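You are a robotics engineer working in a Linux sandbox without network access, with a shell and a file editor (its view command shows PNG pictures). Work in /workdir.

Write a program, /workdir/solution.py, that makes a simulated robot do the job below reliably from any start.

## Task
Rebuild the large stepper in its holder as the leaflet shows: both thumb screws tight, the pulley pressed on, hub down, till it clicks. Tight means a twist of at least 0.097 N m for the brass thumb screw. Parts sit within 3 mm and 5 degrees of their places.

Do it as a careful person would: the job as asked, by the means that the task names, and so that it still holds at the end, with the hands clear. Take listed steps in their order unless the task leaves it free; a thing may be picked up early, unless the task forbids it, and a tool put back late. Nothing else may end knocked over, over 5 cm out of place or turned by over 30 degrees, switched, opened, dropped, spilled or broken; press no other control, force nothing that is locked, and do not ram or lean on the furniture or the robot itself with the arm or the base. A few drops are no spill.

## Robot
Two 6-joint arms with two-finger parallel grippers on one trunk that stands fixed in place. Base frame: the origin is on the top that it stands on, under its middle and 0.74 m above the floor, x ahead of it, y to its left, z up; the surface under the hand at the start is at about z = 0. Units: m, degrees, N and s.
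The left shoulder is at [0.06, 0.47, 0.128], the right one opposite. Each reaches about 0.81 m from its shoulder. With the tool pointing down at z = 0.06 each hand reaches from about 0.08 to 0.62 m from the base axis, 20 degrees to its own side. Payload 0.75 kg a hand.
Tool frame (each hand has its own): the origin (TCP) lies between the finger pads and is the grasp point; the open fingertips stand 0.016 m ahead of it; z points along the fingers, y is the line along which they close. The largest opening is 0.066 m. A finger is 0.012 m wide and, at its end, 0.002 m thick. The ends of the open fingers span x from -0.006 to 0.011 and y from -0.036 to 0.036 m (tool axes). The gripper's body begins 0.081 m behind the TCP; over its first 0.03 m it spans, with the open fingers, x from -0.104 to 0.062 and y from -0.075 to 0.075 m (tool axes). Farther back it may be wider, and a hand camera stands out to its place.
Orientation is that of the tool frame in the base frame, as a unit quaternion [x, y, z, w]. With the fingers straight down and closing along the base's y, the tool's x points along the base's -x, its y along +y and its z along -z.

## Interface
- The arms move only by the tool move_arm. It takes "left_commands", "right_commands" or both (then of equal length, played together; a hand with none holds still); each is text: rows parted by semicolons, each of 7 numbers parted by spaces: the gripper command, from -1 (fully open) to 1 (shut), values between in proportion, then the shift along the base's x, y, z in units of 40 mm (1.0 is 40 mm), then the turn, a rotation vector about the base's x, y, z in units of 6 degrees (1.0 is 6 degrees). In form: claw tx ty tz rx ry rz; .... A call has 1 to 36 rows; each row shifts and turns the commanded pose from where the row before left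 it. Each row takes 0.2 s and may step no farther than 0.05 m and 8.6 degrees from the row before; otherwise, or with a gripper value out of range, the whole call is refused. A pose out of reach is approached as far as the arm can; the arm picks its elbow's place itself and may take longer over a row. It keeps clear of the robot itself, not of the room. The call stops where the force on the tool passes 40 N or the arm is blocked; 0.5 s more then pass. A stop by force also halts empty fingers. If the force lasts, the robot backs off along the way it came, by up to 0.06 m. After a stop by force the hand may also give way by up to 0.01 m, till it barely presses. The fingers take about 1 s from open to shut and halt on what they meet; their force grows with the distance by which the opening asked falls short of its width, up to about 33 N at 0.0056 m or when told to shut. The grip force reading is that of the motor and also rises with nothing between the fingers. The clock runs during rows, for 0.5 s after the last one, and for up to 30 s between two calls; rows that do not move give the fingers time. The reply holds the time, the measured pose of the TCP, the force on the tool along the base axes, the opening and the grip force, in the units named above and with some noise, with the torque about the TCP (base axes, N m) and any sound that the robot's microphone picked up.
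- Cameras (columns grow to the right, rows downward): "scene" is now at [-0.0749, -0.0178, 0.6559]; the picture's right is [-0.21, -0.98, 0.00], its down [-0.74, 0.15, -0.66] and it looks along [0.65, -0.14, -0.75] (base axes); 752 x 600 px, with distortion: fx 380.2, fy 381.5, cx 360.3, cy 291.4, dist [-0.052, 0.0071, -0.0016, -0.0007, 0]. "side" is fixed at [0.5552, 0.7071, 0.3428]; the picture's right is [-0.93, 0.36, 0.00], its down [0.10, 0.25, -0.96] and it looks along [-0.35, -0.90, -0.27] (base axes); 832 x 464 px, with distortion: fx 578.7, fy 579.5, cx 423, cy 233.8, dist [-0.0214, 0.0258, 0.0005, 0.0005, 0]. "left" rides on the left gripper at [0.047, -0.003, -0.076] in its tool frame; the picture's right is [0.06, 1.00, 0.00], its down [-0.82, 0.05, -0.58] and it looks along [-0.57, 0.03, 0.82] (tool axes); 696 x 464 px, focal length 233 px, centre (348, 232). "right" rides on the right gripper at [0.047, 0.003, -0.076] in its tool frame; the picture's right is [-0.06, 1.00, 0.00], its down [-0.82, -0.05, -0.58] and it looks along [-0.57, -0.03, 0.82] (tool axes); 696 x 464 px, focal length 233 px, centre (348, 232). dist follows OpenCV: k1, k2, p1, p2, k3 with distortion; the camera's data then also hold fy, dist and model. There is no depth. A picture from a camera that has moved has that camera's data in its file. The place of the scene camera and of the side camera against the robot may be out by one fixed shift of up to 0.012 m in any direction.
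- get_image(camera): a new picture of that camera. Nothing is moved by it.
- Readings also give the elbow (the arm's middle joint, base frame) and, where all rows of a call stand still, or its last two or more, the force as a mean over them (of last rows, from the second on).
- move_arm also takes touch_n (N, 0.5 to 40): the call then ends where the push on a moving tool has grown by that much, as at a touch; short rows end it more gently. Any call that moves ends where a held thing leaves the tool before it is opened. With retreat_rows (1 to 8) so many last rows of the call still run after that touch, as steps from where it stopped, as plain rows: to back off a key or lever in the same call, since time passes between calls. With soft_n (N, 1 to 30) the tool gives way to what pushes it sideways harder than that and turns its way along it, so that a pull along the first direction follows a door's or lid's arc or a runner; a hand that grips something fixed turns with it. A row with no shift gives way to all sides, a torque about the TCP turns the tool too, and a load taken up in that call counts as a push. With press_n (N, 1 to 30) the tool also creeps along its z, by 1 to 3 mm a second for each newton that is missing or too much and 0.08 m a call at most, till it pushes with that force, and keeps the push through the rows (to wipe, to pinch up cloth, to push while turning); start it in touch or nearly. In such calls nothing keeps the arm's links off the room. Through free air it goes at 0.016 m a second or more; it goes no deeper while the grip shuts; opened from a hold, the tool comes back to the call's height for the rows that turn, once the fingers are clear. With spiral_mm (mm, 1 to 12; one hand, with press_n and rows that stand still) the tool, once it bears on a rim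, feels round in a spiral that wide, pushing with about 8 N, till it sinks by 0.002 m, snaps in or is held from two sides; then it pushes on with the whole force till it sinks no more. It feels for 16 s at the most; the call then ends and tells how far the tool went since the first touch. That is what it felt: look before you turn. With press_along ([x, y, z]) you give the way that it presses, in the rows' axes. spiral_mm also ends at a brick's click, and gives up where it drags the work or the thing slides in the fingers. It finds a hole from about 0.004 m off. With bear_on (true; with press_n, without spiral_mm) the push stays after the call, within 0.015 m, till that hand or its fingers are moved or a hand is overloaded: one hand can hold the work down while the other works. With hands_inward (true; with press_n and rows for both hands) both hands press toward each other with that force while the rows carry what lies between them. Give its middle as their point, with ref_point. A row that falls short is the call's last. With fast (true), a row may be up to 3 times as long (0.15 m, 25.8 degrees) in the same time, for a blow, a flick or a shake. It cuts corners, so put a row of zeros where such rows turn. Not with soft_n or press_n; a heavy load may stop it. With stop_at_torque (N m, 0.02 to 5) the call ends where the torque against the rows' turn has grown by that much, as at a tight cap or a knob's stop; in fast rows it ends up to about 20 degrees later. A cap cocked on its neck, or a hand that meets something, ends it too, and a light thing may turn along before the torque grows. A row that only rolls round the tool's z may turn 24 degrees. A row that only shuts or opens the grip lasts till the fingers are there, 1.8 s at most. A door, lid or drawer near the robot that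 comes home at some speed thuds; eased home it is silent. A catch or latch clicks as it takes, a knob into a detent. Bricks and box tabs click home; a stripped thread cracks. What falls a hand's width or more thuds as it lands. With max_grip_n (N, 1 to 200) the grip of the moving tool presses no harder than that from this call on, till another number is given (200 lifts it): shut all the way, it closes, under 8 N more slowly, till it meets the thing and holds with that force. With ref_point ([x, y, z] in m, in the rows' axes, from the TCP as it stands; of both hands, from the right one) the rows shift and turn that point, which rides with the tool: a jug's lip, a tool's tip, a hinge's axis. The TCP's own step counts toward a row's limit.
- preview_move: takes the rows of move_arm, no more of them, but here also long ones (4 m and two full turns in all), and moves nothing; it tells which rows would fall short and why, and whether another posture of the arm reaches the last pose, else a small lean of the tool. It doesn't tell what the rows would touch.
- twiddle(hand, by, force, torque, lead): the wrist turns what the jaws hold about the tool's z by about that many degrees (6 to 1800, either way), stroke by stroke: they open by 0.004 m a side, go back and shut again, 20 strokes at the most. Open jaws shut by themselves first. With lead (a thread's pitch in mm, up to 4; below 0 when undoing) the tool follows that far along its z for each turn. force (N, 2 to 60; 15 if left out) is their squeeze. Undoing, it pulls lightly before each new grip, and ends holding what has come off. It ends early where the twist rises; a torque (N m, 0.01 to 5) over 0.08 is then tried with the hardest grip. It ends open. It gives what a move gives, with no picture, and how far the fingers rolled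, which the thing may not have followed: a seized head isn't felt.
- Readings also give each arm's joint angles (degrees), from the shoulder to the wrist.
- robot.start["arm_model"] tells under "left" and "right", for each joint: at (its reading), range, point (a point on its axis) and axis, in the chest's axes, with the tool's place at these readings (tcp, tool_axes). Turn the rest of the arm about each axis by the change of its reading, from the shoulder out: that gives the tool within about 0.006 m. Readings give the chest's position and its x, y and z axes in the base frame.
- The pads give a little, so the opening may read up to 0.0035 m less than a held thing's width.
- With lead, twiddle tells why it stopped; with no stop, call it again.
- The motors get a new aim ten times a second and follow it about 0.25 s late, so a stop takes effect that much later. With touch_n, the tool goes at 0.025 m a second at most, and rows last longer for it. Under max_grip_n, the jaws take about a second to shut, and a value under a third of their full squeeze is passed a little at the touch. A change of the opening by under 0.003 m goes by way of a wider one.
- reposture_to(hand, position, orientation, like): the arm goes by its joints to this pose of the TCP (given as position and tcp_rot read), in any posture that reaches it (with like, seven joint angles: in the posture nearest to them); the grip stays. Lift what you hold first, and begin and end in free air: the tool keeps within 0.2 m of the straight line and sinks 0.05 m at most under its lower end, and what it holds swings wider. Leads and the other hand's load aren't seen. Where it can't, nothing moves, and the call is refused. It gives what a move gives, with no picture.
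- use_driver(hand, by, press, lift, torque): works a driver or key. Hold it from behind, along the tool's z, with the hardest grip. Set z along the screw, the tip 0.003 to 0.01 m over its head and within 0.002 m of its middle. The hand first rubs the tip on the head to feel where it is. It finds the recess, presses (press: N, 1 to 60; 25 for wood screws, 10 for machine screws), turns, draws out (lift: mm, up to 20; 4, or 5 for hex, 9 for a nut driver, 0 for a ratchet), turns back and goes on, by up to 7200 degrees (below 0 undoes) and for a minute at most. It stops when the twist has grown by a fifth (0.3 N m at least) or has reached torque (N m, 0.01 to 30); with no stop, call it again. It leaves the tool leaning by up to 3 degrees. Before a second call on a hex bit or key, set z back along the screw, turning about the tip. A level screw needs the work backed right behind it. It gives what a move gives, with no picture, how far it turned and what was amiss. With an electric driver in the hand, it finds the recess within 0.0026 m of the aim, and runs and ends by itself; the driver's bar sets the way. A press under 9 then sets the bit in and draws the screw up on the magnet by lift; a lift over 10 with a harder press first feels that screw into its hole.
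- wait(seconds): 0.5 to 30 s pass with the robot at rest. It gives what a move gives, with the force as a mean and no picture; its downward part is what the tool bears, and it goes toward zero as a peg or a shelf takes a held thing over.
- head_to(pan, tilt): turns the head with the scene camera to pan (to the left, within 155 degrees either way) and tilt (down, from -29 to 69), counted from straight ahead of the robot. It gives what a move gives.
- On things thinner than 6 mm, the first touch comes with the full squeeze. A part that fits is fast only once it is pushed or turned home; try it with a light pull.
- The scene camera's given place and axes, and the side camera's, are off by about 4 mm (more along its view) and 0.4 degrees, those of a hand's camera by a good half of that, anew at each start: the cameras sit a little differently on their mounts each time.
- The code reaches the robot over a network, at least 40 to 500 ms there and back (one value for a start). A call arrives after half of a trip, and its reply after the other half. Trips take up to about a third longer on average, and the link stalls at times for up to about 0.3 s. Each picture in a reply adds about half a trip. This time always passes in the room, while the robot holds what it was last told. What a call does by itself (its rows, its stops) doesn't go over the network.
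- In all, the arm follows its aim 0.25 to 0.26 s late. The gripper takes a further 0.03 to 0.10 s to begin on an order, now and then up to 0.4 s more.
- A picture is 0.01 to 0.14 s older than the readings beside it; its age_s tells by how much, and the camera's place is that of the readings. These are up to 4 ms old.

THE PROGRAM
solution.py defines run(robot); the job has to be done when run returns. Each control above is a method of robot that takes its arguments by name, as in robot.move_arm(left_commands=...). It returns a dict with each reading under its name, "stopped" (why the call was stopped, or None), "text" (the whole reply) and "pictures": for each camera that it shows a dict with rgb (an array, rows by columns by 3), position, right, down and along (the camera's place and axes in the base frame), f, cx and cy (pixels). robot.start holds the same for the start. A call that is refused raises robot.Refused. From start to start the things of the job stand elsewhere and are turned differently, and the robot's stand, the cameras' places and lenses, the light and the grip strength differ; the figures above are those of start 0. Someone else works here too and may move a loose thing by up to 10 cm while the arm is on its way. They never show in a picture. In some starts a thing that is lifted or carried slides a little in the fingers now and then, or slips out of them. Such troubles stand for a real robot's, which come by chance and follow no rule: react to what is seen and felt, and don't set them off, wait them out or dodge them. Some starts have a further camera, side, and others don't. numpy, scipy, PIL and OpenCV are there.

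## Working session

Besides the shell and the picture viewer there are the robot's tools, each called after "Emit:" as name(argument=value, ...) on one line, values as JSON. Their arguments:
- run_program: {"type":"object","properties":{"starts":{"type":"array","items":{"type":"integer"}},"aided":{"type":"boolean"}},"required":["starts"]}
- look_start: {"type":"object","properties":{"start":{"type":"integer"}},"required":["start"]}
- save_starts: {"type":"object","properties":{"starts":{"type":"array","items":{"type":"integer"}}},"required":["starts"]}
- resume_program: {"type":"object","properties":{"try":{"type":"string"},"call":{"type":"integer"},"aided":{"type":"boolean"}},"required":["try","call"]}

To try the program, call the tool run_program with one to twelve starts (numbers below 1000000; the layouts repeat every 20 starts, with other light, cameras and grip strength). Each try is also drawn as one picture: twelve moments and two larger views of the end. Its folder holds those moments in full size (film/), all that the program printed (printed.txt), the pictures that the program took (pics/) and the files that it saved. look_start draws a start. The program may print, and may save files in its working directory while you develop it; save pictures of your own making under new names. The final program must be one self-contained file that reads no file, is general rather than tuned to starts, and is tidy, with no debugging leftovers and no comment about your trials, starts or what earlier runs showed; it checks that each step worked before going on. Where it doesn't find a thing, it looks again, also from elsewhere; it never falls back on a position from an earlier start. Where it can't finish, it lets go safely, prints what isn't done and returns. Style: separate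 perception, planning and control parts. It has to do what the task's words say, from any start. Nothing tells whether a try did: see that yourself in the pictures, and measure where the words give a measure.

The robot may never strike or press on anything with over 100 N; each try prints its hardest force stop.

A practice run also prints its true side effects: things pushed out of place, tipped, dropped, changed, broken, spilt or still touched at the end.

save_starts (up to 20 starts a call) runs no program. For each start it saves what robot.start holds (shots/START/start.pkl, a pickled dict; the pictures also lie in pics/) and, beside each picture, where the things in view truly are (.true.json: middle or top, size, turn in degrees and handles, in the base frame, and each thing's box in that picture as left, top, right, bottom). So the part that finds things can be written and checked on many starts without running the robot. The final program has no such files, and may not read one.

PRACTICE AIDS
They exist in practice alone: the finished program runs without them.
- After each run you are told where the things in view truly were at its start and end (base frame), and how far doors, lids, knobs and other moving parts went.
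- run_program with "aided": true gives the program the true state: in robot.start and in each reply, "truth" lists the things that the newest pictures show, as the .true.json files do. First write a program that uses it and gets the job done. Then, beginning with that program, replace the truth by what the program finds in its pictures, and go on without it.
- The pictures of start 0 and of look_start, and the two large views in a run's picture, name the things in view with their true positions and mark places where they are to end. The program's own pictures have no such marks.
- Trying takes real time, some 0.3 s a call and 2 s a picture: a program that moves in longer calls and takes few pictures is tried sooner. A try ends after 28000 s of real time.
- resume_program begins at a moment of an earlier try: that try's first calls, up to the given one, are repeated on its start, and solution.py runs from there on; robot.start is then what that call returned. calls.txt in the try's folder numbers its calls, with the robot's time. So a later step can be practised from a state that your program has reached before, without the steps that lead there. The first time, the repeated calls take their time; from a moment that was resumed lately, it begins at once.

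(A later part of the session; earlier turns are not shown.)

```bash
cd /workdir && cat src/d_edges.py src/e_belief.py
```

```text
# =============================================================================
# Perception, part 1: fitting a shape's edges to a picture
# =============================================================================
class View:
    """A picture as a pinhole camera would take it. `place` is the camera's pose as given."""

    def __init__(self, picture):
        rgb = np.asarray(picture["rgb"])
        self.focal = float(picture["f"])
        self.centre = np.array([picture["cx"], picture["cy"]], float) - 0.5
        if picture.get("dist") is not None:
            rgb = self._undistorted(rgb, picture)
        axes = np.array([picture["right"], picture["down"], picture["along"]]).T
        self.place = pose(picture["position"], Rotation.from_matrix(axes).as_matrix())
        self.rgb = rgb.astype(np.float32)
        grey = self.rgb.mean(axis=2)
        red, green, blue = np.moveaxis(self.rgb, 2, 0)
        colour = [cv2.GaussianBlur(c, (0, 0), 0.9) for c in ((red - blue) * 0.9, (green - (red + blue) / 2) * 0.9)]
        self.tones = np.dstack([cv2.GaussianBlur(grey, (0, 0), 0.6), *colour])
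        grain = np.median(np.abs(cv2.Sobel(self.tones[..., 0], cv2.CV_32F, 1, 0) / 8))
        self.faint = 1.2 + 2.0 * grain      # the slope of an edge that counts for half
        self.size = np.array(grey.shape[::-1])

    def _undistorted(self, rgb, picture):
        given = np.array([[self.focal, 0, self.centre[0]], [0, picture.get("fy", self.focal), self.centre[1]], [0, 0, 1]])
        wanted = given.copy()
        wanted[1, 1] = self.focal
        maps = cv2.initUndistortRectifyMap(given, np.array(picture["dist"], float), None, wanted,
                                           rgb.shape[1::-1], cv2.CV_32FC1)
        return cv2.remap(rgb, *maps, cv2.INTER_CUBIC, borderMode=cv2.BORDER_REPLICATE)

    def project(self, points):
        """Pixels of points given in the camera's frame."""
        points = np.asarray(points)
        return points[..., :2] / np.maximum(points[..., 2:], 1e-3) * self.focal + self.centre

    def ray(self, pixel):
        return unit(np.r_[(np.asarray(pixel) - self.centre) / self.focal, 1])

    def holds(self, pixels, border=3):
        return ((pixels > border) & (pixels < self.size - 1 - border)).all(axis=-1)

    def sample(self, image, pixels):
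        pixels = pixels.astype(np.float32)
        return cv2.remap(image, pixels[..., 0], pixels[..., 1], cv2.INTER_LINEAR, borderMode=cv2.BORDER_REPLICATE)


@dataclass
class Trace:
    """The visible edges of a shape, drawn into a picture."""
    edges: Edges
    pixels: np.ndarray
    normals: np.ndarray     # across the edge, in the picture
    motion: np.ndarray      # pixels moved per twist of the shape, N x 2 x 6
    weights: np.ndarray
    dark: np.ndarray        # true where the picture must get brighter along the normal
    index: np.ndarray


def trace(view, shape, T, screens=()):
    """Draws a shape with pose T in the camera's frame; screens are (shape, pose, margin) that may hide it."""
    eye = inverse(T)[:3, 3]
    edges = shape.edges(eye)
    points = carry(T, edges.points)
    keep = (edges.weights > 0) & (points[:, 2] > 0.02) & view.holds(view.project(points))
    keep[keep] = ~shape.hides(edges.points[keep], eye, -0.25 * MM)
    for screen, place, margin in screens:
        back = inverse(place)
        keep[keep] = ~screen.hides(carry(back, points[keep]), back[:3, 3], margin)
    edges, points = edges[keep], points[keep]
    lens = np.zeros((len(points), 2, 3))
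    lens[:, 0, 0] = lens[:, 1, 1] = 1
    lens[:, :, 2] = -points[:, :2] / points[:, 2:]
    lens = lens * (view.focal / points[:, 2, None, None]) @ T[:3, :3]
    along = np.einsum("nij,nj->ni", lens, edges.tangents)
    stretch = np.linalg.norm(along, axis=1) + 1e-9
    normals = np.c_[along[:, 1], -along[:, 0]] / stretch[:, None]
    side = (np.einsum("nij,nj->ni", lens, edges.outward) * normals).sum(axis=1)
    normals[side < 0] *= -1
    motion = np.concatenate([lens, np.cross(edges.points[:, None], lens)], axis=2)
    pixels = view.project(points)
    weights = edges.weights * np.clip(2.5 * stretch * points[:, 2] / view.focal, 0, 1)
    return Trace(edges, pixels, normals, motion, weights * distinctness(pixels, normals, edges.curve),
                 side != 0, np.flatnonzero(keep))


def distinctness(pixels, normals, curve):
    """Lowers the weight of points that crowd each other or lie next to another, parallel edge."""
    result = np.ones(len(pixels))
    if len(pixels) < 2:
        return result
    i, j = cKDTree(pixels).query_pairs(6.0, output_type="ndarray").T
    gap = pixels[j] - pixels[i]
    rival = ((curve[i] != curve[j]) & (np.abs((normals[i] * normals[j]).sum(axis=1)) > 0.9)
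             & (np.abs((gap * normals[i]).sum(axis=1)) < 2.2))
    result[np.r_[i[rival], j[rival]]] = 0.25
    crowd = np.clip(1 - np.linalg.norm(gap, axis=1) / 3, 0, 1) * (curve[i] == curve[j])
    return result / (1 + np.bincount(np.r_[i, j], np.r_[crowd, crowd], len(pixels)))


def edge_candidates(view, drawn, reach, count=4):
    """The strongest steps of tone across each edge point: their offsets (px) and how sure each is."""
    offsets = np.arange(-reach - 1.0, reach + 1.01, 0.5)
    across = drawn.pixels[:, None] + offsets[None, :, None] * drawn.normals[:, None]
    sideways = drawn.normals[:, None, ::-1] * [1, -1]
    profile = sum(view.sample(view.tones, across + s * sideways) for s in (-1.0, 0.0, 1.0)) / 3
    slope = profile[:, 2:] - profile[:, :-2]
    strength = np.linalg.norm(slope, axis=2)
    strength[drawn.dark] = np.maximum(slope[drawn.dark, :, 0], 0)
    before, here, after = strength[:, :-2], strength[:, 1:-1], strength[:, 2:]
    peak = (here > before) & (here >= after)
    found = offsets[2:-2] + 0.25 * (after - before) / np.maximum(2 * here - before - after, 1e-6) * peak
    sure = peak * here ** 2 / (here ** 2 + view.faint ** 2)
    sure *= np.sqrt(here / np.maximum(here.max(axis=1, keepdims=True), 1e-6))
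    best = np.argsort(-sure, axis=1)[:, :count]
    return np.take_along_axis(found, best, 1), np.take_along_axis(sure, best, 1)


@dataclass
class Fit:
    """A shape's pose in the camera's frame, and how well the picture bears it out."""
    T: np.ndarray
    covariance: np.ndarray      # of a twist in the shape's frame, the prior included
    information: np.ndarray     # the picture's part alone
    support: float              # the share of the visible edges that the picture shows
    visible: float              # the weight of the visible edges
    surprise: float             # distance from the prior, in standard deviations
    pull: np.ndarray = field(default=None, repr=False)      # information times the picture's own offset from T


EDGE_NOISE = 0.8    # px; more than the scatter, since neighbouring points err alike


def fit_edges(view, shape, prior, covariance, start=None, screens=(), reaches=(8, 4, 2.5)):
    """Refines a pose, from start, against the picture and a Gaussian prior."""
    T = prior if start is None else start
    stiffness = np.linalg.inv(covariance)
    information, pull, support, visible = np.zeros((6, 6)), np.zeros(6), 0.0, 0.0
    for reach in reaches:
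        drawn = trace(view, shape, T, screens)
        if len(drawn.pixels) < 6:
            support = visible = 0.0
            break
        found, sure = edge_candidates(view, drawn, reach)
        J = np.einsum("ni,nij->nj", drawn.normals, drawn.motion)
        towards_prior = to_twist(inverse(T) @ prior)
        step = np.zeros(6)
        for width in np.geomspace(reach / 2, reach / 5, 7):
            closeness = sure * np.exp(-0.5 * ((found - (J @ step)[:, None]) / width) ** 2)
            share = closeness / (closeness.sum(axis=1, keepdims=True) + 0.25)
            weights = drawn.weights[:, None] * share / max(EDGE_NOISE, width) ** 2
            information = J.T @ (J * weights.sum(axis=1)[:, None])
            pull = J.T @ (weights * found).sum(axis=1)
            step = np.linalg.solve(information + stiffness, pull + stiffness @ towards_prior)
        T = T @ from_twist(step)
        pull = pull - information @ step
        miss = found - (J @ step)[:, None]
        visible = drawn.weights.sum()
        support = drawn.weights @ (np.sqrt(sure) * np.exp(-0.5 * (miss / 0.7) ** 2)).max(axis=1) / visible
    offset = to_twist(inverse(prior) @ T)
    return Fit(T, np.linalg.inv(information + stiffness), information, support, visible,
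               np.sqrt(offset @ stiffness @ offset), pull)


def slope_maps(view):
    """How sure an edge is at each pixel, for eight directions of its normal: any edge, and dark to bright."""
    if not hasattr(view, "slopes"):
        gx, gy = (cv2.Sobel(view.tones, cv2.CV_32F, *order) / 8 for order in ((1, 0), (0, 1)))
        xx, xy, yy = ((a * b).sum(axis=2) for a, b in ((gx, gx), (gx, gy), (gy, gy)))
        scale = xx + yy + np.float32(2 * view.faint) ** 2
        plain, rising = [], []
        for a in np.arange(8) * np.pi / 8:
            c, s = np.float32(np.cos(a)), np.float32(np.sin(a))
            power = c * c * xx + 2 * c * s * xy + s * s * yy
            plain.append(cv2.GaussianBlur((2 * power - xx - yy) / scale, (0, 0), 0.8))
            rising.append(cv2.GaussianBlur((c * gx[..., 0] + s * gy[..., 0]) / np.sqrt(scale), (0, 0), 0.8))
        view.slopes = np.stack(plain + rising)
    return view.slopes


def search_shifts(view, shape, T, reach, screens=(), step_px=2.0):
    """Slides a shape across the line of sight by up to reach (m). Gives the best score and pose."""
    drawn = trace(view, shape, T, screens)
    if drawn.weights.sum() < 6:
        return 0.0, T
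    chosen = np.flatnonzero(drawn.weights > 0.1)
    chosen = chosen[::len(chosen) // 160 + 1]
    sight = unit(T[:3, :3].T @ T[:3, 3])
    first = unit(np.cross(sight, Y if abs(sight[1]) < 0.9 else X))
    basis = np.array([first, np.cross(sight, first)])
    step = step_px * T[2, 3] / view.focal
    ticks = np.arange(-int(reach / step), int(reach / step) + 1) * step
    grid = np.stack(np.meshgrid(ticks, ticks), axis=-1).reshape(-1, 2)
    shifts = grid[np.linalg.norm(grid, axis=1) <= reach + 1e-9] @ basis
    spots = drawn.pixels[chosen, :, None] + drawn.motion[chosen, :, :3] @ shifts.T
    u, v = (np.clip(spots[:, k] + 0.5, 0, view.size[k] - 1).astype(np.int32) for k in (0, 1))
    direction = np.round(np.arctan2(*drawn.normals[chosen].T[::-1]) / (np.pi / 8)).astype(int) % 16
    dark = drawn.dark[chosen]
    values = slope_maps(view)[(direction % 8 + 8 * dark)[:, None], v, u]
    weights = drawn.weights[chosen]
    scores = (weights * np.where(dark & (direction >= 8), -1, 1)) @ values / weights.sum()
    best = int(np.argmax(scores))
    return float(scores[best]), T @ pose(shifts[best])


# =============================================================================
# Perception, part 2: one Kalman filter for the arms' errors, the cameras and the things
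# =============================================================================
@dataclass
class Estimate:
    """A pose, and its twist for each error of the filter's state."""
    T: np.ndarray
    J: np.ndarray

    def __matmul__(self, other):
        if isinstance(other, Estimate):
            return Estimate(self.T @ other.T, adjoint(inverse(other.T)) @ self.J + other.J)
        return Estimate(self.T @ other, adjoint(inverse(other)) @ self.J)

    def inverse(self):
        return Estimate(inverse(self.T), -adjoint(self.T) @ self.J)


class Belief:
    """Named states, each a pose or six joint offsets, with their joint covariance."""
    SIZE = 6 * 20

    def __init__(self):
        self.values, self.slots = {}, {}
        self.P = np.zeros((self.SIZE, self.SIZE))

    def put(self, key, value, noise):
        """Sets a state. Given an Estimate, its error stays tied to the others."""
        slot = self.slots.setdefault(key, slice(6 * len(self.slots), 6 * len(self.slots) + 6))
        tied = isinstance(value, Estimate)
        change = np.eye(self.SIZE)
        change[slot] = value.J if tied else 0
        self.P = change @ self.P @ change.T
        self.P[slot, slot] += noise
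        self.values[key] = value.T if tied else value

    def get(self, key):
        return Estimate(self.values[key], np.eye(self.SIZE)[self.slots[key]])

    def exact(self, T):
        return Estimate(T, np.zeros((6, self.SIZE)))

    def loosen(self, key, noise):
        self.P[self.slots[key], self.slots[key]] += noise

    def covariance(self, estimate):
        return estimate.J @ self.P @ estimate.J.T

    def update(self, estimate, T, information, floor=np.zeros((6, 6)), pull=np.zeros(6)):
        """Takes in that the estimate was measured as T; floor is an error that the measurement can't get under."""
        soften = np.linalg.inv(np.eye(6) + information @ floor)
        pull = soften @ (information @ to_twist(inverse(estimate.T) @ T) + pull)
        information = soften @ information
        gain = self.P @ estimate.J.T @ np.linalg.inv(np.eye(6) + information @ self.covariance(estimate))
        step = gain @ pull
        self.P = self.P - gain @ information @ estimate.J @ self.P
        self.P = (self.P + self.P.T) / 2
        for key, slot in self.slots.items():
            value = self.values[key]
            self.values[key] = value + step[slot] if value.ndim == 1 else value @ from_twist(step[slot])


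class Thing:
    """A part and where it is believed to be: on the table (no parent), in a hand or on another part."""

    def __init__(self, belief, kind):
        self.belief, self.kind = belief, kind
        self.shape, self.parent = kind.shape, None
        self.found = False          # there is a belief about where it is
        self.identified = False     # a hand's camera has seen it closely, and which way round it stands
        self.guises = []            # till then, other shapes and poses (in its frame) that would look alike from afar
        self.tries = 0              # at its seat, since it was last taken up

    @property
    def T(self):
        return self.estimate().T

    @property
    def held(self):
        return isinstance(self.parent, Hand)

    @property
    def seated(self):
        return isinstance(self.parent, Thing)

    @property
    def middle(self):
        return self.kind.middle(self.T)

    def estimate(self):
        own = self.belief.get(self)
        return own if self.parent is None else self.parent.estimate() @ own

    def set_loose(self, T, noise):
        self.parent, self.found, self.identified, self.guises = None, True, False, []
        self.belief.put(self, T, noise)

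    def lose(self):
        self.attach(None, 0.0)
        self.found = self.identified = False

    def attach(self, parent, noise):
        """From now on it moves with the parent."""
        estimate = self.estimate()
        self.belief.put(self, estimate if parent is None else parent.estimate().inverse() @ estimate, noise)
        self.parent, self.tries = parent, 0

    def freedom(self, shift_mm, turn_deg):
        """The covariance of a move of that size, in the ways that the thing can move where it is."""
        if self.held:
            tips = adjoint(inverse(self.T) @ self.parent.T @ pose(Z * FINGERTIP * MM))
            return tips @ spread(shift_mm * np.array([1, 0.3, 1]), turn_deg * np.array([0.4, 1, 0.4])) @ tips.T
        if self.seated:
            return spread(shift_mm * self.kind.play * np.array([0.3, 0.3, 0]), (0, 0, turn_deg))
        if self.kind is HOLDER:
            return spread((shift_mm, shift_mm, 0), (0, 0, turn_deg))
        return spread(shift_mm, turn_deg)

    def slides(self):
        """Moves, in its own frame, that a held thing may have made: down, and round the line between the fingertips."""
        T, tips = self.T, self.parent.T @ pose(Z * FINGERTIP * MM)
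        return [inverse(T) @ pose(-Z * drop * MM) @ tips @ turn(Y * swung * DEG) @ inverse(tips) @ T
                for drop in (0, 4, 8, 13, 18, 24) for swung in (0, -9, 9)]

    def loosen(self, shift_mm, turn_deg):
        """Allows that it has moved."""
        self.belief.loosen(self, self.freedom(shift_mm, turn_deg))

    def relabel(self, T):
        """Moves its frame, as when it turns out to stand another way round."""
        self.belief.put(self, self.belief.get(self) @ T, 0.0)


class Hand:
    """Where a hand and its camera truly are, for the joint angles that are read."""
    DRIFT = spread(0.9, 0.35)       # what the offsets don't explain
    DRIFT_SPAN = 30 * DEG           # the joints' travel over which that error is forgotten

    def __init__(self, belief, name, start):
        self.belief, self.name = belief, name
        self.linkage = Linkage(start["arm_model"][name], np.array(start["chest position"]))
        self.angles = self.linkage.solve(read_pose(start, name))
        self.opening = start[name + "_opening"]
        self.given_mount = inverse(read_pose(start, name)) @ View(start["pictures"][name]).place
        belief.put((name, "offsets"), np.zeros(6), np.diag(np.array([1.5, 1.0, 1.0, 3.0, 1.5, 3.0]) * DEG) ** 2)
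        belief.put((name, "base"), np.eye(4), spread(3, 0.2))
        belief.put((name, "tip"), np.eye(4), spread(1, 0.3))
        belief.put((name, "drift"), np.eye(4), self.DRIFT)
        belief.put((name, "mount"), self.given_mount, spread(2, 0.2))

    def state(self, what):
        return self.belief.get((self.name, what))

    @property
    def T(self):
        return self.estimate().T

    def estimate(self):
        offsets = self.state("offsets")
        angles = self.angles + offsets.T
        links = Estimate(self.linkage.forward(angles), self.linkage.jacobian(angles) @ offsets.J)
        return self.state("base") @ links @ self.state("tip") @ self.state("drift")

    def camera(self):
        return self.estimate() @ self.state("mount")

    def angles_for(self, T):
        """The joint angles that will be read when the tool truly is at T."""
        base, tip, drift, offsets = (self.belief.values[self.name, what] for what in ("base", "tip", "drift", "offsets"))
        return self.linkage.solve(inverse(base) @ T @ inverse(tip @ drift)) - offsets

    def pose_for(self, angles):
        base, tip, drift, offsets = (self.belief.values[self.name, what] for what in ("base", "tip", "drift", "offsets"))
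        return base @ self.linkage.forward(angles + offsets) @ tip @ drift

    def note_reading(self, T):
        angles = self.linkage.solve(T)
        kept = np.exp(-np.linalg.norm(angles - self.angles) / self.DRIFT_SPAN)
        drift = self.state("drift")
        self.belief.put((self.name, "drift"), Estimate(blend(np.eye(4), drift.T, kept), drift.J * kept),
                        self.DRIFT * (1 - kept ** 2) + spread(0.1, 0.04))
        self.angles = angles


def read_pose(reply, name):
    return pose(reply[name + "_position"], Rotation.from_quat(reply[name + "_tcp_rot"]).as_matrix())
```

```bash
cd /workdir && cat src/f_eyes.py src/f_survey.py
```

```text
# =============================================================================
# Perception, part 3: following the things with the hands' cameras
# =============================================================================
FIT_FLOOR = spread(0.15, 0.15)      # no fit is trusted more than this


def merit(fit):
    return fit.support * min(1.0, fit.visible / 20) - 0.004 * fit.surprise ** 2


def locate(view, shape, prior, covariance, screens, moves=(np.eye(4),), round_=False):
    """The best fit of a shape anywhere that the prior allows; moves are leans or slides to search from."""
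    corners = np.vstack(shape.skin)
    size = np.linalg.norm(corners, axis=1).max()
    across = np.eye(3) - np.outer(*[unit(prior[:3, :3].T @ prior[:3, 3])] * 2)
    reach = 3 * np.sqrt(np.linalg.eigvalsh(across @ covariance[:3, :3] @ across)[-1])
    spin = 0.0 if round_ else 2.5 * np.sqrt(covariance[5, 5])
    pixel = np.linalg.norm(prior[:3, 3]) / view.focal
    if reach + spin * size < 4 * pixel and len(moves) == 1:
        return fit_edges(view, shape, prior, covariance, screens=screens, reaches=(5, 3, 2.5))
    step = 5 * pixel / size
    yaws = np.arange(-int(spin / step), int(spin / step) + 1) * step
    found = [search_shifts(view, shape, prior @ move @ turn(Z * yaw), reach, screens) for yaw in yaws for move in moves]
    starts = [prior] + [T for _, T in sorted(found, key=lambda entry: -entry[0])[:2 + len(moves) // 4]]
    return max((fit_edges(view, shape, prior, covariance, start, screens) for start in starts), key=merit)


def guises(thing):
    """How a thing seen from afar may truly rest: its shape and its pose in the believed frame."""
    if thing.kind.symmetry:
        return [(thing.shape, turn(Z * quarter * np.pi / 2)) for quarter in range(4 // thing.kind.symmetry)]
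    return [(thing.shape, np.eye(4))] + thing.guises


def wobbles(kind, T, leaning):
    """Moves, in its own frame, to search for a resting thing from. It may lean on the edge of something."""
    if kind.symmetry and leaning:
        return [turn(12 * DEG * np.array([np.cos(a), np.sin(a), 0])) for a in np.arange(8) * np.pi / 4]
    if abs(T[2, 2]) > 0.7:
        return [np.eye(4)]
    across = unit(np.cross(Z, T[:3, 2]))
    return [turned_about(T, kind.middle(T), (Z * yaw + across * pitch) * DEG)
            for yaw in (0, -7, 7, -14, 14) for pitch in ((-14, -7, 7, 14) if leaning else (0,))]


class Eyes:
    """Takes pictures with the hands' cameras and brings the belief up to date."""
    CONVINCING = 0.55       # the merit of a fit that is believed anywhere
    PASSABLE = 0.45         # and of one that is believed where the thing was expected

    def __init__(self, robot, belief, things):
        self.robot, self.belief, self.things = robot, belief, things

    def picture(self, hand):
        view = View(self.robot.get_image(camera=hand.name)["pictures"][hand.name])
        hand.note_reading(view.place @ inverse(hand.given_mount))
        return view

    def calibrate_mount(self, view, hand):
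        """Finds how the camera sits on the hand from where the fingers show."""
        seen = hand.state("mount").inverse()
        fit = fit_edges(view, fingers_shape(hand.opening), seen.T, self.belief.covariance(seen), reaches=(14, 8, 4, 2.5))
        if fit.support > 0.75:
            self.belief.update(seen, fit.T, fit.information, spread(0.1, 0.05), fit.pull)
        return fit.support > 0.75

    def screens(self, hand, thing):
        """What may hide a thing: the fingers and the things next to it."""
        to_camera = inverse(hand.camera().T)
        near = [other for other in self.things if other is not thing and other.found
                and (other.parent is hand or np.linalg.norm(other.T[:3, 3] - thing.T[:3, 3]) < 0.12)]
        return [(fingers_shape(hand.opening), to_camera @ hand.T, 0.8 * MM)] + [
            (other.shape, to_camera @ other.T, 0.0 if other.parent or other.kind is HOLDER else 1 * MM)
            for other in near]

    def fit(self, view, hand, thing, doubt=0.0, guise=None, **options):
        shape, label = guise or (thing.shape, np.eye(4))
        seen = hand.camera().inverse() @ thing.estimate() @ label
        return locate(view, shape, seen.T, self.belief.covariance(seen) + FIT_FLOOR + doubt,
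                      self.screens(hand, thing), round_=not thing.kind.symmetry, **options)

    def accept(self, hand, thing, fit):
        if merit(fit) < (self.PASSABLE if fit.visible > 40 else self.CONVINCING):
            return False
        self.belief.update(hand.camera().inverse() @ thing.estimate(), fit.T, fit.information, FIT_FLOOR, fit.pull)
        return True

    def measure(self, view, hand, thing):
        """Finds a thing where it should be, unless it shows clearly better a little way off."""
        fit, moved = self.fit(view, hand, thing), None
        if thing.held:
            searches = ((1.5, 2), 0.95, 0.035, [np.eye(4)]), ((5, 7), 0.7, 0.1, thing.slides())
        else:
            searches = ((4, 5), 0.7, 0.1, [np.eye(4)]),
        for doubt, content, gain, moves in searches:
            if merit(fit) < content and fit.visible > 25:
                wider = self.fit(view, hand, thing, thing.freedom(*doubt), moves=moves)
                if merit(wider) > max(merit(fit) + gain, self.CONVINCING) and wider.visible > 25:
                    fit, moved = wider, doubt
        if moved:
            thing.loosen(*np.array(moved) * max(1.0, fit.surprise / 2))
        return self.accept(hand, thing, fit)

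    def look(self, hand, things):
        """One picture. Gives those of the things that it shows."""
        view = self.picture(hand)
        return [thing for thing in things if self.measure(view, hand, thing)]

    def identify(self, hand, thing, margin):
        """The first close look: which way round does the thing rest, and does it lean?"""
        view, kind = self.picture(hand), thing.kind
        options = guises(thing)
        doubts = [0.0] + [0.0 if kind.symmetry else kind.resting_doubt(thing.T @ label, 4, 8) for _, label in options[1:]]
        for leaning in False, True:
            fits = [self.fit(view, hand, thing, doubt, (shape, label), moves=wobbles(kind, thing.T @ label, leaning))
                    for (shape, label), doubt in zip(options, doubts)]
            merits = np.array([merit(fit) for fit in fits])
            if merits.max() > 0.7:
                break
        best = int(np.argmax(merits))
        if merit(fits[best]) < self.CONVINCING or (merits > merits[best] - margin).sum() > 1:
            return False
        thing.shape, label = options[best]
        thing.relabel(label)
        self.belief.loosen(thing, doubts[best])
        thing.identified = self.accept(hand, thing, fits[best])
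        return True

    def assume_level(self, thing):
        """If a thing seems to stand level, on the table or on a board, it does."""
        T = thing.T
        sigma = np.sqrt(np.diag(self.belief.covariance(thing.estimate())))
        if tilt_of(T) < 2 * DEG + 2 * sigma[3:5].max() < 7 * DEG:
            level = standing(*T[:3, 3], yaw_of(T))
            self.belief.update(thing.estimate(), level, np.diag([0, 0, 0, 1, 1, 0]) / (0.25 * DEG) ** 2)


# =============================================================================
# Perception, part 4: finding the things anywhere on the table
# =============================================================================
# Against the table top's colour: brightness, red over blue, green over both; then how far each varies.
PAINTS = {"table": ((-0.05, 0.0, 0.0), (0.35, 0.045, 0.02)), "wood": ((0.05, 0.46, 0.02), (0.35, 0.12, 0.025)),
          "paper": ((0.32, 0.23, -0.02), (0.12, 0.04, 0.02)), "silver": ((0.1, 0.15, -0.045), (0.3, 0.045, 0.02)),
          "steel": ((-0.5, 0.13, -0.045), (0.3, 0.06, 0.025)), "black": ((-1.2, 0.15, -0.04), (0.3, 0.2, 0.06)),
          "copper": ((-0.85, 0.6, -0.05), (0.35, 0.2, 0.05)), "orange": ((-0.2, 1.1, -0.03), (0.35, 0.25, 0.05)),
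          "brass": ((-0.3, 1.05, 0.19), (0.5, 0.3, 0.07)), "blue": ((-0.7, -0.75, -0.06), (0.5, 0.25, 0.06))}
RUDDY, BRIGHT, DULL = ("copper", "orange"), ("silver", "paper", "steel"), ("steel", "black", "silver")


def patch(radii, heights):
    return np.array([(*point, z) for z in heights for radius in radii for point in circle(radius, count=12)[0]]) * MM


def frame_patch():
    points = rectangle(65.4, 65.4, count=8)[0]
    return np.c_[points, np.full(len(points), 15.5)][(points[:, 1] > -32) | (np.abs(points[:, 0]) > 13)] * MM


# Points of each kind, the paints that show there and their usual share. A kind is spotted by its first entry.
COATS = {HOLDER: [(frame_patch(), RUDDY, 0.8), (patch([3], [14]) - Y * 32.7 * MM, DULL, 0.8)],
         STATOR: [(patch([19, 22], [37]), RUDDY, 0.35), (patch([11, 24], [20, 38]), RUDDY + ("black",), 0.8)],
         REAR_CAP: [(patch([12, 24], [15]), BRIGHT, 0.9)],
         FRONT_CAP: [(patch([12, 24], [17]), BRIGHT, 0.9)],
         ROTOR: [(patch([5, 11], [17, 29, 41]), DULL, 0.9)],
         SCREW: [(patch([2, 4], [70, 76]), ("brass",), 0.7)],
         PULLEY: [(patch([3, 7], [6, 14]), ("blue",), 0.8)]}


@dataclass
class Leaflet:
    """The leaflet leans back from its foot. T lies in the middle of the foot, with x pointing back."""
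    T: np.ndarray
    width: float
    LEAN = 36 * DEG

    def clearance(self, points):
        behind, aside, height = np.moveaxis(carry(inverse(self.T), points), -1, 0)
        return np.maximum(height * np.sin(self.LEAN) - behind * np.cos(self.LEAN), np.abs(aside) - self.width / 2 - 0.02)


class Chart:
    """The paints in a picture, which can be looked up at any place over the table."""
    CELL = 3 * MM
    GRID = np.stack(np.meshgrid(np.arange(0.06, 0.68, CELL), np.arange(-0.46, 0.46, CELL), 0.0, indexing="ij"), axis=-1)[:, :, 0]

    def __init__(self, view, camera):
        self.view, self.to_camera = view, inverse(camera)
        red, green, blue = np.moveaxis(np.log(cv2.GaussianBlur(view.rgb, (0, 0), 0.7) + 8), 2, 0)
        tones = np.dstack([(red + green + blue) / 3, red - blue, green - (red + blue) / 2])
        pixels = self.pixels(self.GRID[:140:2, 20:-20:2])
        top = view.sample(tones, pixels)[view.holds(pixels)]
        top = top[top[:, 0] > np.percentile(top[:, 0], 90) - 0.6]
        tones -= np.median(top[top[:, 1] < np.percentile(top[:, 1], 15) + 0.07], axis=0)
        odds = {name: (1 + (((tones - np.float32(mean)) / np.float32(deviation)) ** 2).sum(axis=2) / 6) ** -4.5
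                for name, (mean, deviation) in PAINTS.items()}
        total = sum(odds.values()) + 1e-6
        self.paints = {name: value / total for name, value in odds.items()}

    def pixels(self, points):
        return self.view.project(carry(self.to_camera, points))

    def share(self, paints, points):
        """How much of these paints shows at a grid of points."""
        pixels = self.pixels(points)
        return sum(self.view.sample(self.paints[name], pixels) for name in paints) * self.view.holds(pixels, 0)

    def coat(self, kind, T):
        """How well the paints fit a kind at that pose, from 0 to 1."""
        return np.prod([min(1.0, self.share(paints, carry(T, points)[None]).mean() / usual) ** 0.5
                        for points, paints, usual in COATS[kind]])

    def explain(self, shape, T, paints):
        """Fades a thing's paints where it stands, so that they aren't taken for something else."""
        covered = np.zeros(self.view.size[::-1], np.uint8)
        for corners in shape.skin:
            outline = np.round(np.clip(self.pixels(carry(T, corners)), -4000, 4000)).astype(np.int32)
            cv2.fillConvexPoly(covered, cv2.convexHull(outline), 1)
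        for name in set(paints):
            self.paints[name][cv2.dilate(covered, np.ones((3, 3))) > 0] *= 0.3

    def spots(self, kind, height, allowed, count=5):
        """Where, at that height, the kind's paint shows most."""
        grid, size = self.GRID + Z * height, 2 * int(kind.girth * 0.45 * MM / self.CELL) + 1
        shown = self.share(COATS[kind][0][1], grid)
        score = cv2.blur(shown, (size, size)) - 0.75 * cv2.blur(shown, (2 * size + 3, 2 * size + 3))
        peaks = (score >= cv2.dilate(score, np.ones((size + 4, size + 4)))) & (score > 0.05) & allowed
        return grid[peaks][np.argsort(-score[peaks])][:count]

    def leaflet(self):
        """The longest straight line with paper behind it and none before it."""
        best = (-np.inf,)
        for yaw in np.arange(-20, 20.1, 1.5) * DEG:
            T = standing(0.37, 0, 0, yaw) @ pose(-X * 0.37)
            paper = self.share(("paper", "silver"), carry(T, self.GRID + X * 0.1))
            step = cv2.filter2D(paper, -1, np.r_[-np.ones(5), 0, np.ones(5)][:, None] / 5)
            row = int(np.argmax(step.sum(axis=1)))
            if step[row].sum() > best[0]:
                best = step[row].sum(), T, row, paper[row:row + 20].max(axis=0, initial=0) * (step[row] > 0.3)
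        length, T, row, shown = best
        ends = self.GRID[row, np.flatnonzero(cv2.medianBlur(np.float32(shown[None]), 5)[0] > 0.4)]
        if length * self.CELL < 0.12 or len(ends) < 2:
            return None
        return Leaflet(T @ pose(ends[[0, -1]].mean(axis=0) + X * 0.1), max(0.42, np.linalg.norm(ends[-1] - ends[0])))

    def free_places(self, allowed):
        """Places on the bare table or a bare board, each with the room round it."""
        places = []
        for paint, height in ("table", 0.0), ("wood", BOARD_HEIGHT):
            grid = self.GRID + Z * height
            bare = (cv2.blur(self.share((paint,), grid), (3, 3)) > 0.5) & allowed
            room = cv2.distanceTransform(np.pad(bare, 1).astype(np.uint8), cv2.DIST_L2, 5)[1:-1, 1:-1] * self.CELL
            places += [entry for entry in zip(grid[::12, ::12].reshape(-1, 3), room[::12, ::12].ravel()) if entry[1] > 0.025]
        return places

    def clutter(self, height=0.09):
        """The upper corners of whatever large stands beside the work."""
        covered = (self.share(("table", "wood"), self.GRID) < 0.3) & (np.abs(self.GRID[..., 1]) > 0.385)
        outlines = cv2.findContours(covered.astype(np.uint8), cv2.RETR_EXTERNAL, cv2.CHAIN_APPROX_SIMPLE)[0]
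        return [self.GRID[outline[:, 0, 1], outline[:, 0, 0]] + Z * height for outline in outlines
                if cv2.contourArea(outline) * self.CELL ** 2 > 15e-4]


@dataclass
class Sighting:
    kind: Kind
    shape: Shape
    T: np.ndarray
    support: float          # by the picture's edges
    score: float = 0.0      # with its paints and earlier disappointments weighed in

    @property
    def middle(self):
        return self.kind.middle(self.T)

    def near(self, point, distance):
        return np.linalg.norm((self.middle - point)[:2]) < distance


def sightings(chart, kind, allowed, screens):
    """Every place in a picture where a kind might stand or lie."""
    view, camera, found = chart.view, inverse(chart.to_camera), []
    reach = min(16.0, 0.35 * kind.girth) * MM
    for tipped in (0.0,) if kind.symmetry else (0.0, np.pi / 2):
        shape = SLEEVED_SCREW if kind is SCREW and not tipped else kind.shape
        yaws = np.arange(0, 360, 12) if tipped else np.arange(0, 360 // kind.symmetry, 8) if kind.symmetry else np.zeros(1)
        height = carry(kind.on_table((0, 0), 0, tipped), COATS[kind][0][0])[:, 2].mean()
        for spot in chart.spots(kind, height, allowed):
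            priors = [kind.on_table(spot, yaw * DEG, tipped) for yaw in yaws]
            tried = [(*search_shifts(view, shape, chart.to_camera @ prior, reach, screens, 1.0 + 0.5 * bool(kind.symmetry)), prior)
                     for prior in priors]
            tried.sort(key=lambda entry: -entry[0] - 0.5 * chart.coat(kind, camera @ entry[1]))
            for _, start, prior in tried[:6 if tipped else 3]:
                fit = fit_edges(view, shape, chart.to_camera @ prior, kind.resting_doubt(prior, 12, 8), start, screens, (3, 2.5))
                usual = 0.85 if tipped else 1.0
                found.append(Sighting(kind, shape, camera @ fit.T, usual * (fit.support - 0.004 * fit.surprise ** 2)))
    return found


class Survey:
    """Finds roughly where the loose things are, in pictures of the whole table."""
    SURE, LIKELY = 0.62, 0.35       # the scores that replace a belief, and that start one
    ORDER = (HOLDER, STATOR, REAR_CAP, FRONT_CAP, PULLEY, SCREW, ROTOR)

    def __init__(self, robot, belief, things):
        self.robot, self.belief, self.things = robot, belief, things
        self.leaflet, self.places, self.clutter, self.refuted = None, [], [], []
        self.pan = None
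        belief.put("head", np.eye(4), spread(7, 0.4))     # the scene camera's error

    def allowed(self):
        """The cells of a chart that the arms can work at."""
        x, y, _ = np.moveaxis(Chart.GRID, -1, 0)
        return ((x > 0.08) & (x < 0.62) & (np.abs(y) < 0.43) & (np.hypot(x - 0.06, np.abs(y) - 0.47) > 0.15)
                & (self.leaflet.clearance(Chart.GRID) > 0))

    def from_head(self, pan):
        """One picture of the scene camera. It has to show the leaflet, which bounds the work."""
        if pan != self.pan:
            self.robot.head_to(pan=pan, tilt=58)
            self.belief.loosen("head", spread(1.5, 0.1))
            self.pan = pan
        view = View(self.robot.get_image(camera="scene")["pictures"]["scene"])
        camera = self.belief.exact(view.place) @ self.belief.get("head")
        chart = Chart(view, camera.T)
        self.leaflet = self.leaflet or chart.leaflet()
        if self.leaflet:
            self.places, self.clutter = chart.free_places(self.allowed()), chart.clutter()
            self.search(chart, camera, [])

    def from_hand(self, view, hand):
        chart, fingers = Chart(view, hand.camera().T), fingers_shape(hand.opening)
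        chart.explain(fingers, hand.T, PAINTS)
        self.search(chart, hand.camera(), [(fingers, chart.to_camera @ hand.T, 0.8 * MM)])

    def refute(self, thing):
        """A close look didn't show the thing where it was believed to be."""
        self.refuted.append((thing.kind, thing.middle))
        thing.lose()

    def search(self, chart, camera, screens):
        """Goes through the kinds, the plainest first. What is found explains its part of the picture."""
        def explain(thing):
            paints = [name for _, names, _ in COATS[thing.kind] for name in names]
            chart.explain(thing.shape, thing.T, paints + list(DULL) * (thing.kind is not PULLEY))
            placed.append(thing)

        def seen(kind):
            if kind not in cache:
                cache[kind] = sightings(chart, kind, self.allowed(), screens)
            return self.ranked(cache[kind], chart, placed)
        placed, cache = [], {}
        sought = [thing for kind in self.ORDER for thing in self.things
                  if thing.kind is kind and not (thing.identified or thing.parent)]
        for thing in self.things:
            if thing not in sought:
                explain(thing)
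        for thing in sought:
            found = seen(thing.kind)
            if thing.kind is REAR_CAP and any(other.kind is FRONT_CAP for other in sought):
                alike = seen(FRONT_CAP)
                found.sort(key=lambda mine: -mine.score - max([other.score for other in alike if not other.near(mine.middle, 0.04)],
                                                              default=0.0))
            if found and found[0].score > (self.SURE if thing.found else self.LIKELY):
                self.take(thing, found, camera)
            if thing.found:
                explain(thing)

    def ranked(self, found, chart, placed):
        """Those of the sightings whose place is still free, the likeliest first."""
        for sighting in found:
            letdowns = sum(kind is sighting.kind and sighting.near(point, 0.015) for kind, point in self.refuted)
            sighting.score = sighting.support * chart.coat(sighting.kind, sighting.T) * 0.75 ** letdowns
        return sorted((sighting for sighting in found
                       if not any(sighting.near(other.middle, 0.35 * (other.kind.girth + sighting.kind.girth) * MM)
                                  for other in placed if not (other.kind is HOLDER or other.held))),
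                      key=lambda sighting: -sighting.score)

    def take(self, thing, found, camera):
        """Believes the first sighting. For a round part, those of its other ways to rest there are kept as guises."""
        kind, best, T = thing.kind, found[0], found[0].T
        lying = tilt_of(T) > 45 * DEG
        prior = kind.on_table(best.middle, np.arctan2(T[1, 2], T[0, 2]) if lying else yaw_of(T), lying * np.pi / 2)
        thing.shape = best.shape
        thing.set_loose(prior, kind.resting_doubt(prior, 60, 30 if kind.symmetry or lying else 0.1))
        sight = unit(T[:3, :3].T @ (best.middle - camera.T[:3, 3]))
        error = spread(1.5, 1.0 if kind is HOLDER else (8, 8, 3) if kind.symmetry else (4, 4, 90))
        error[:3, :3] += np.outer(sight, sight) * (40 * MM) ** 2
        middle = pose(Z * kind.waist * MM)
        self.belief.update(camera.inverse() @ thing.estimate() @ middle, inverse(camera.T) @ T @ middle, np.linalg.inv(error))
        others = [best]
        for other in found if not kind.symmetry else ():
            distinct = all(angle_between(other.T[:3, 2], known.T[:3, 2]) > 30 * DEG for known in others)
            if distinct and other.near(best.middle, kind.height * MM) and other.score > 0.6 * best.score:
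                others.append(other)
        thing.guises = [(other.shape, inverse(T) @ other.T) for other in others[1:4]]
```

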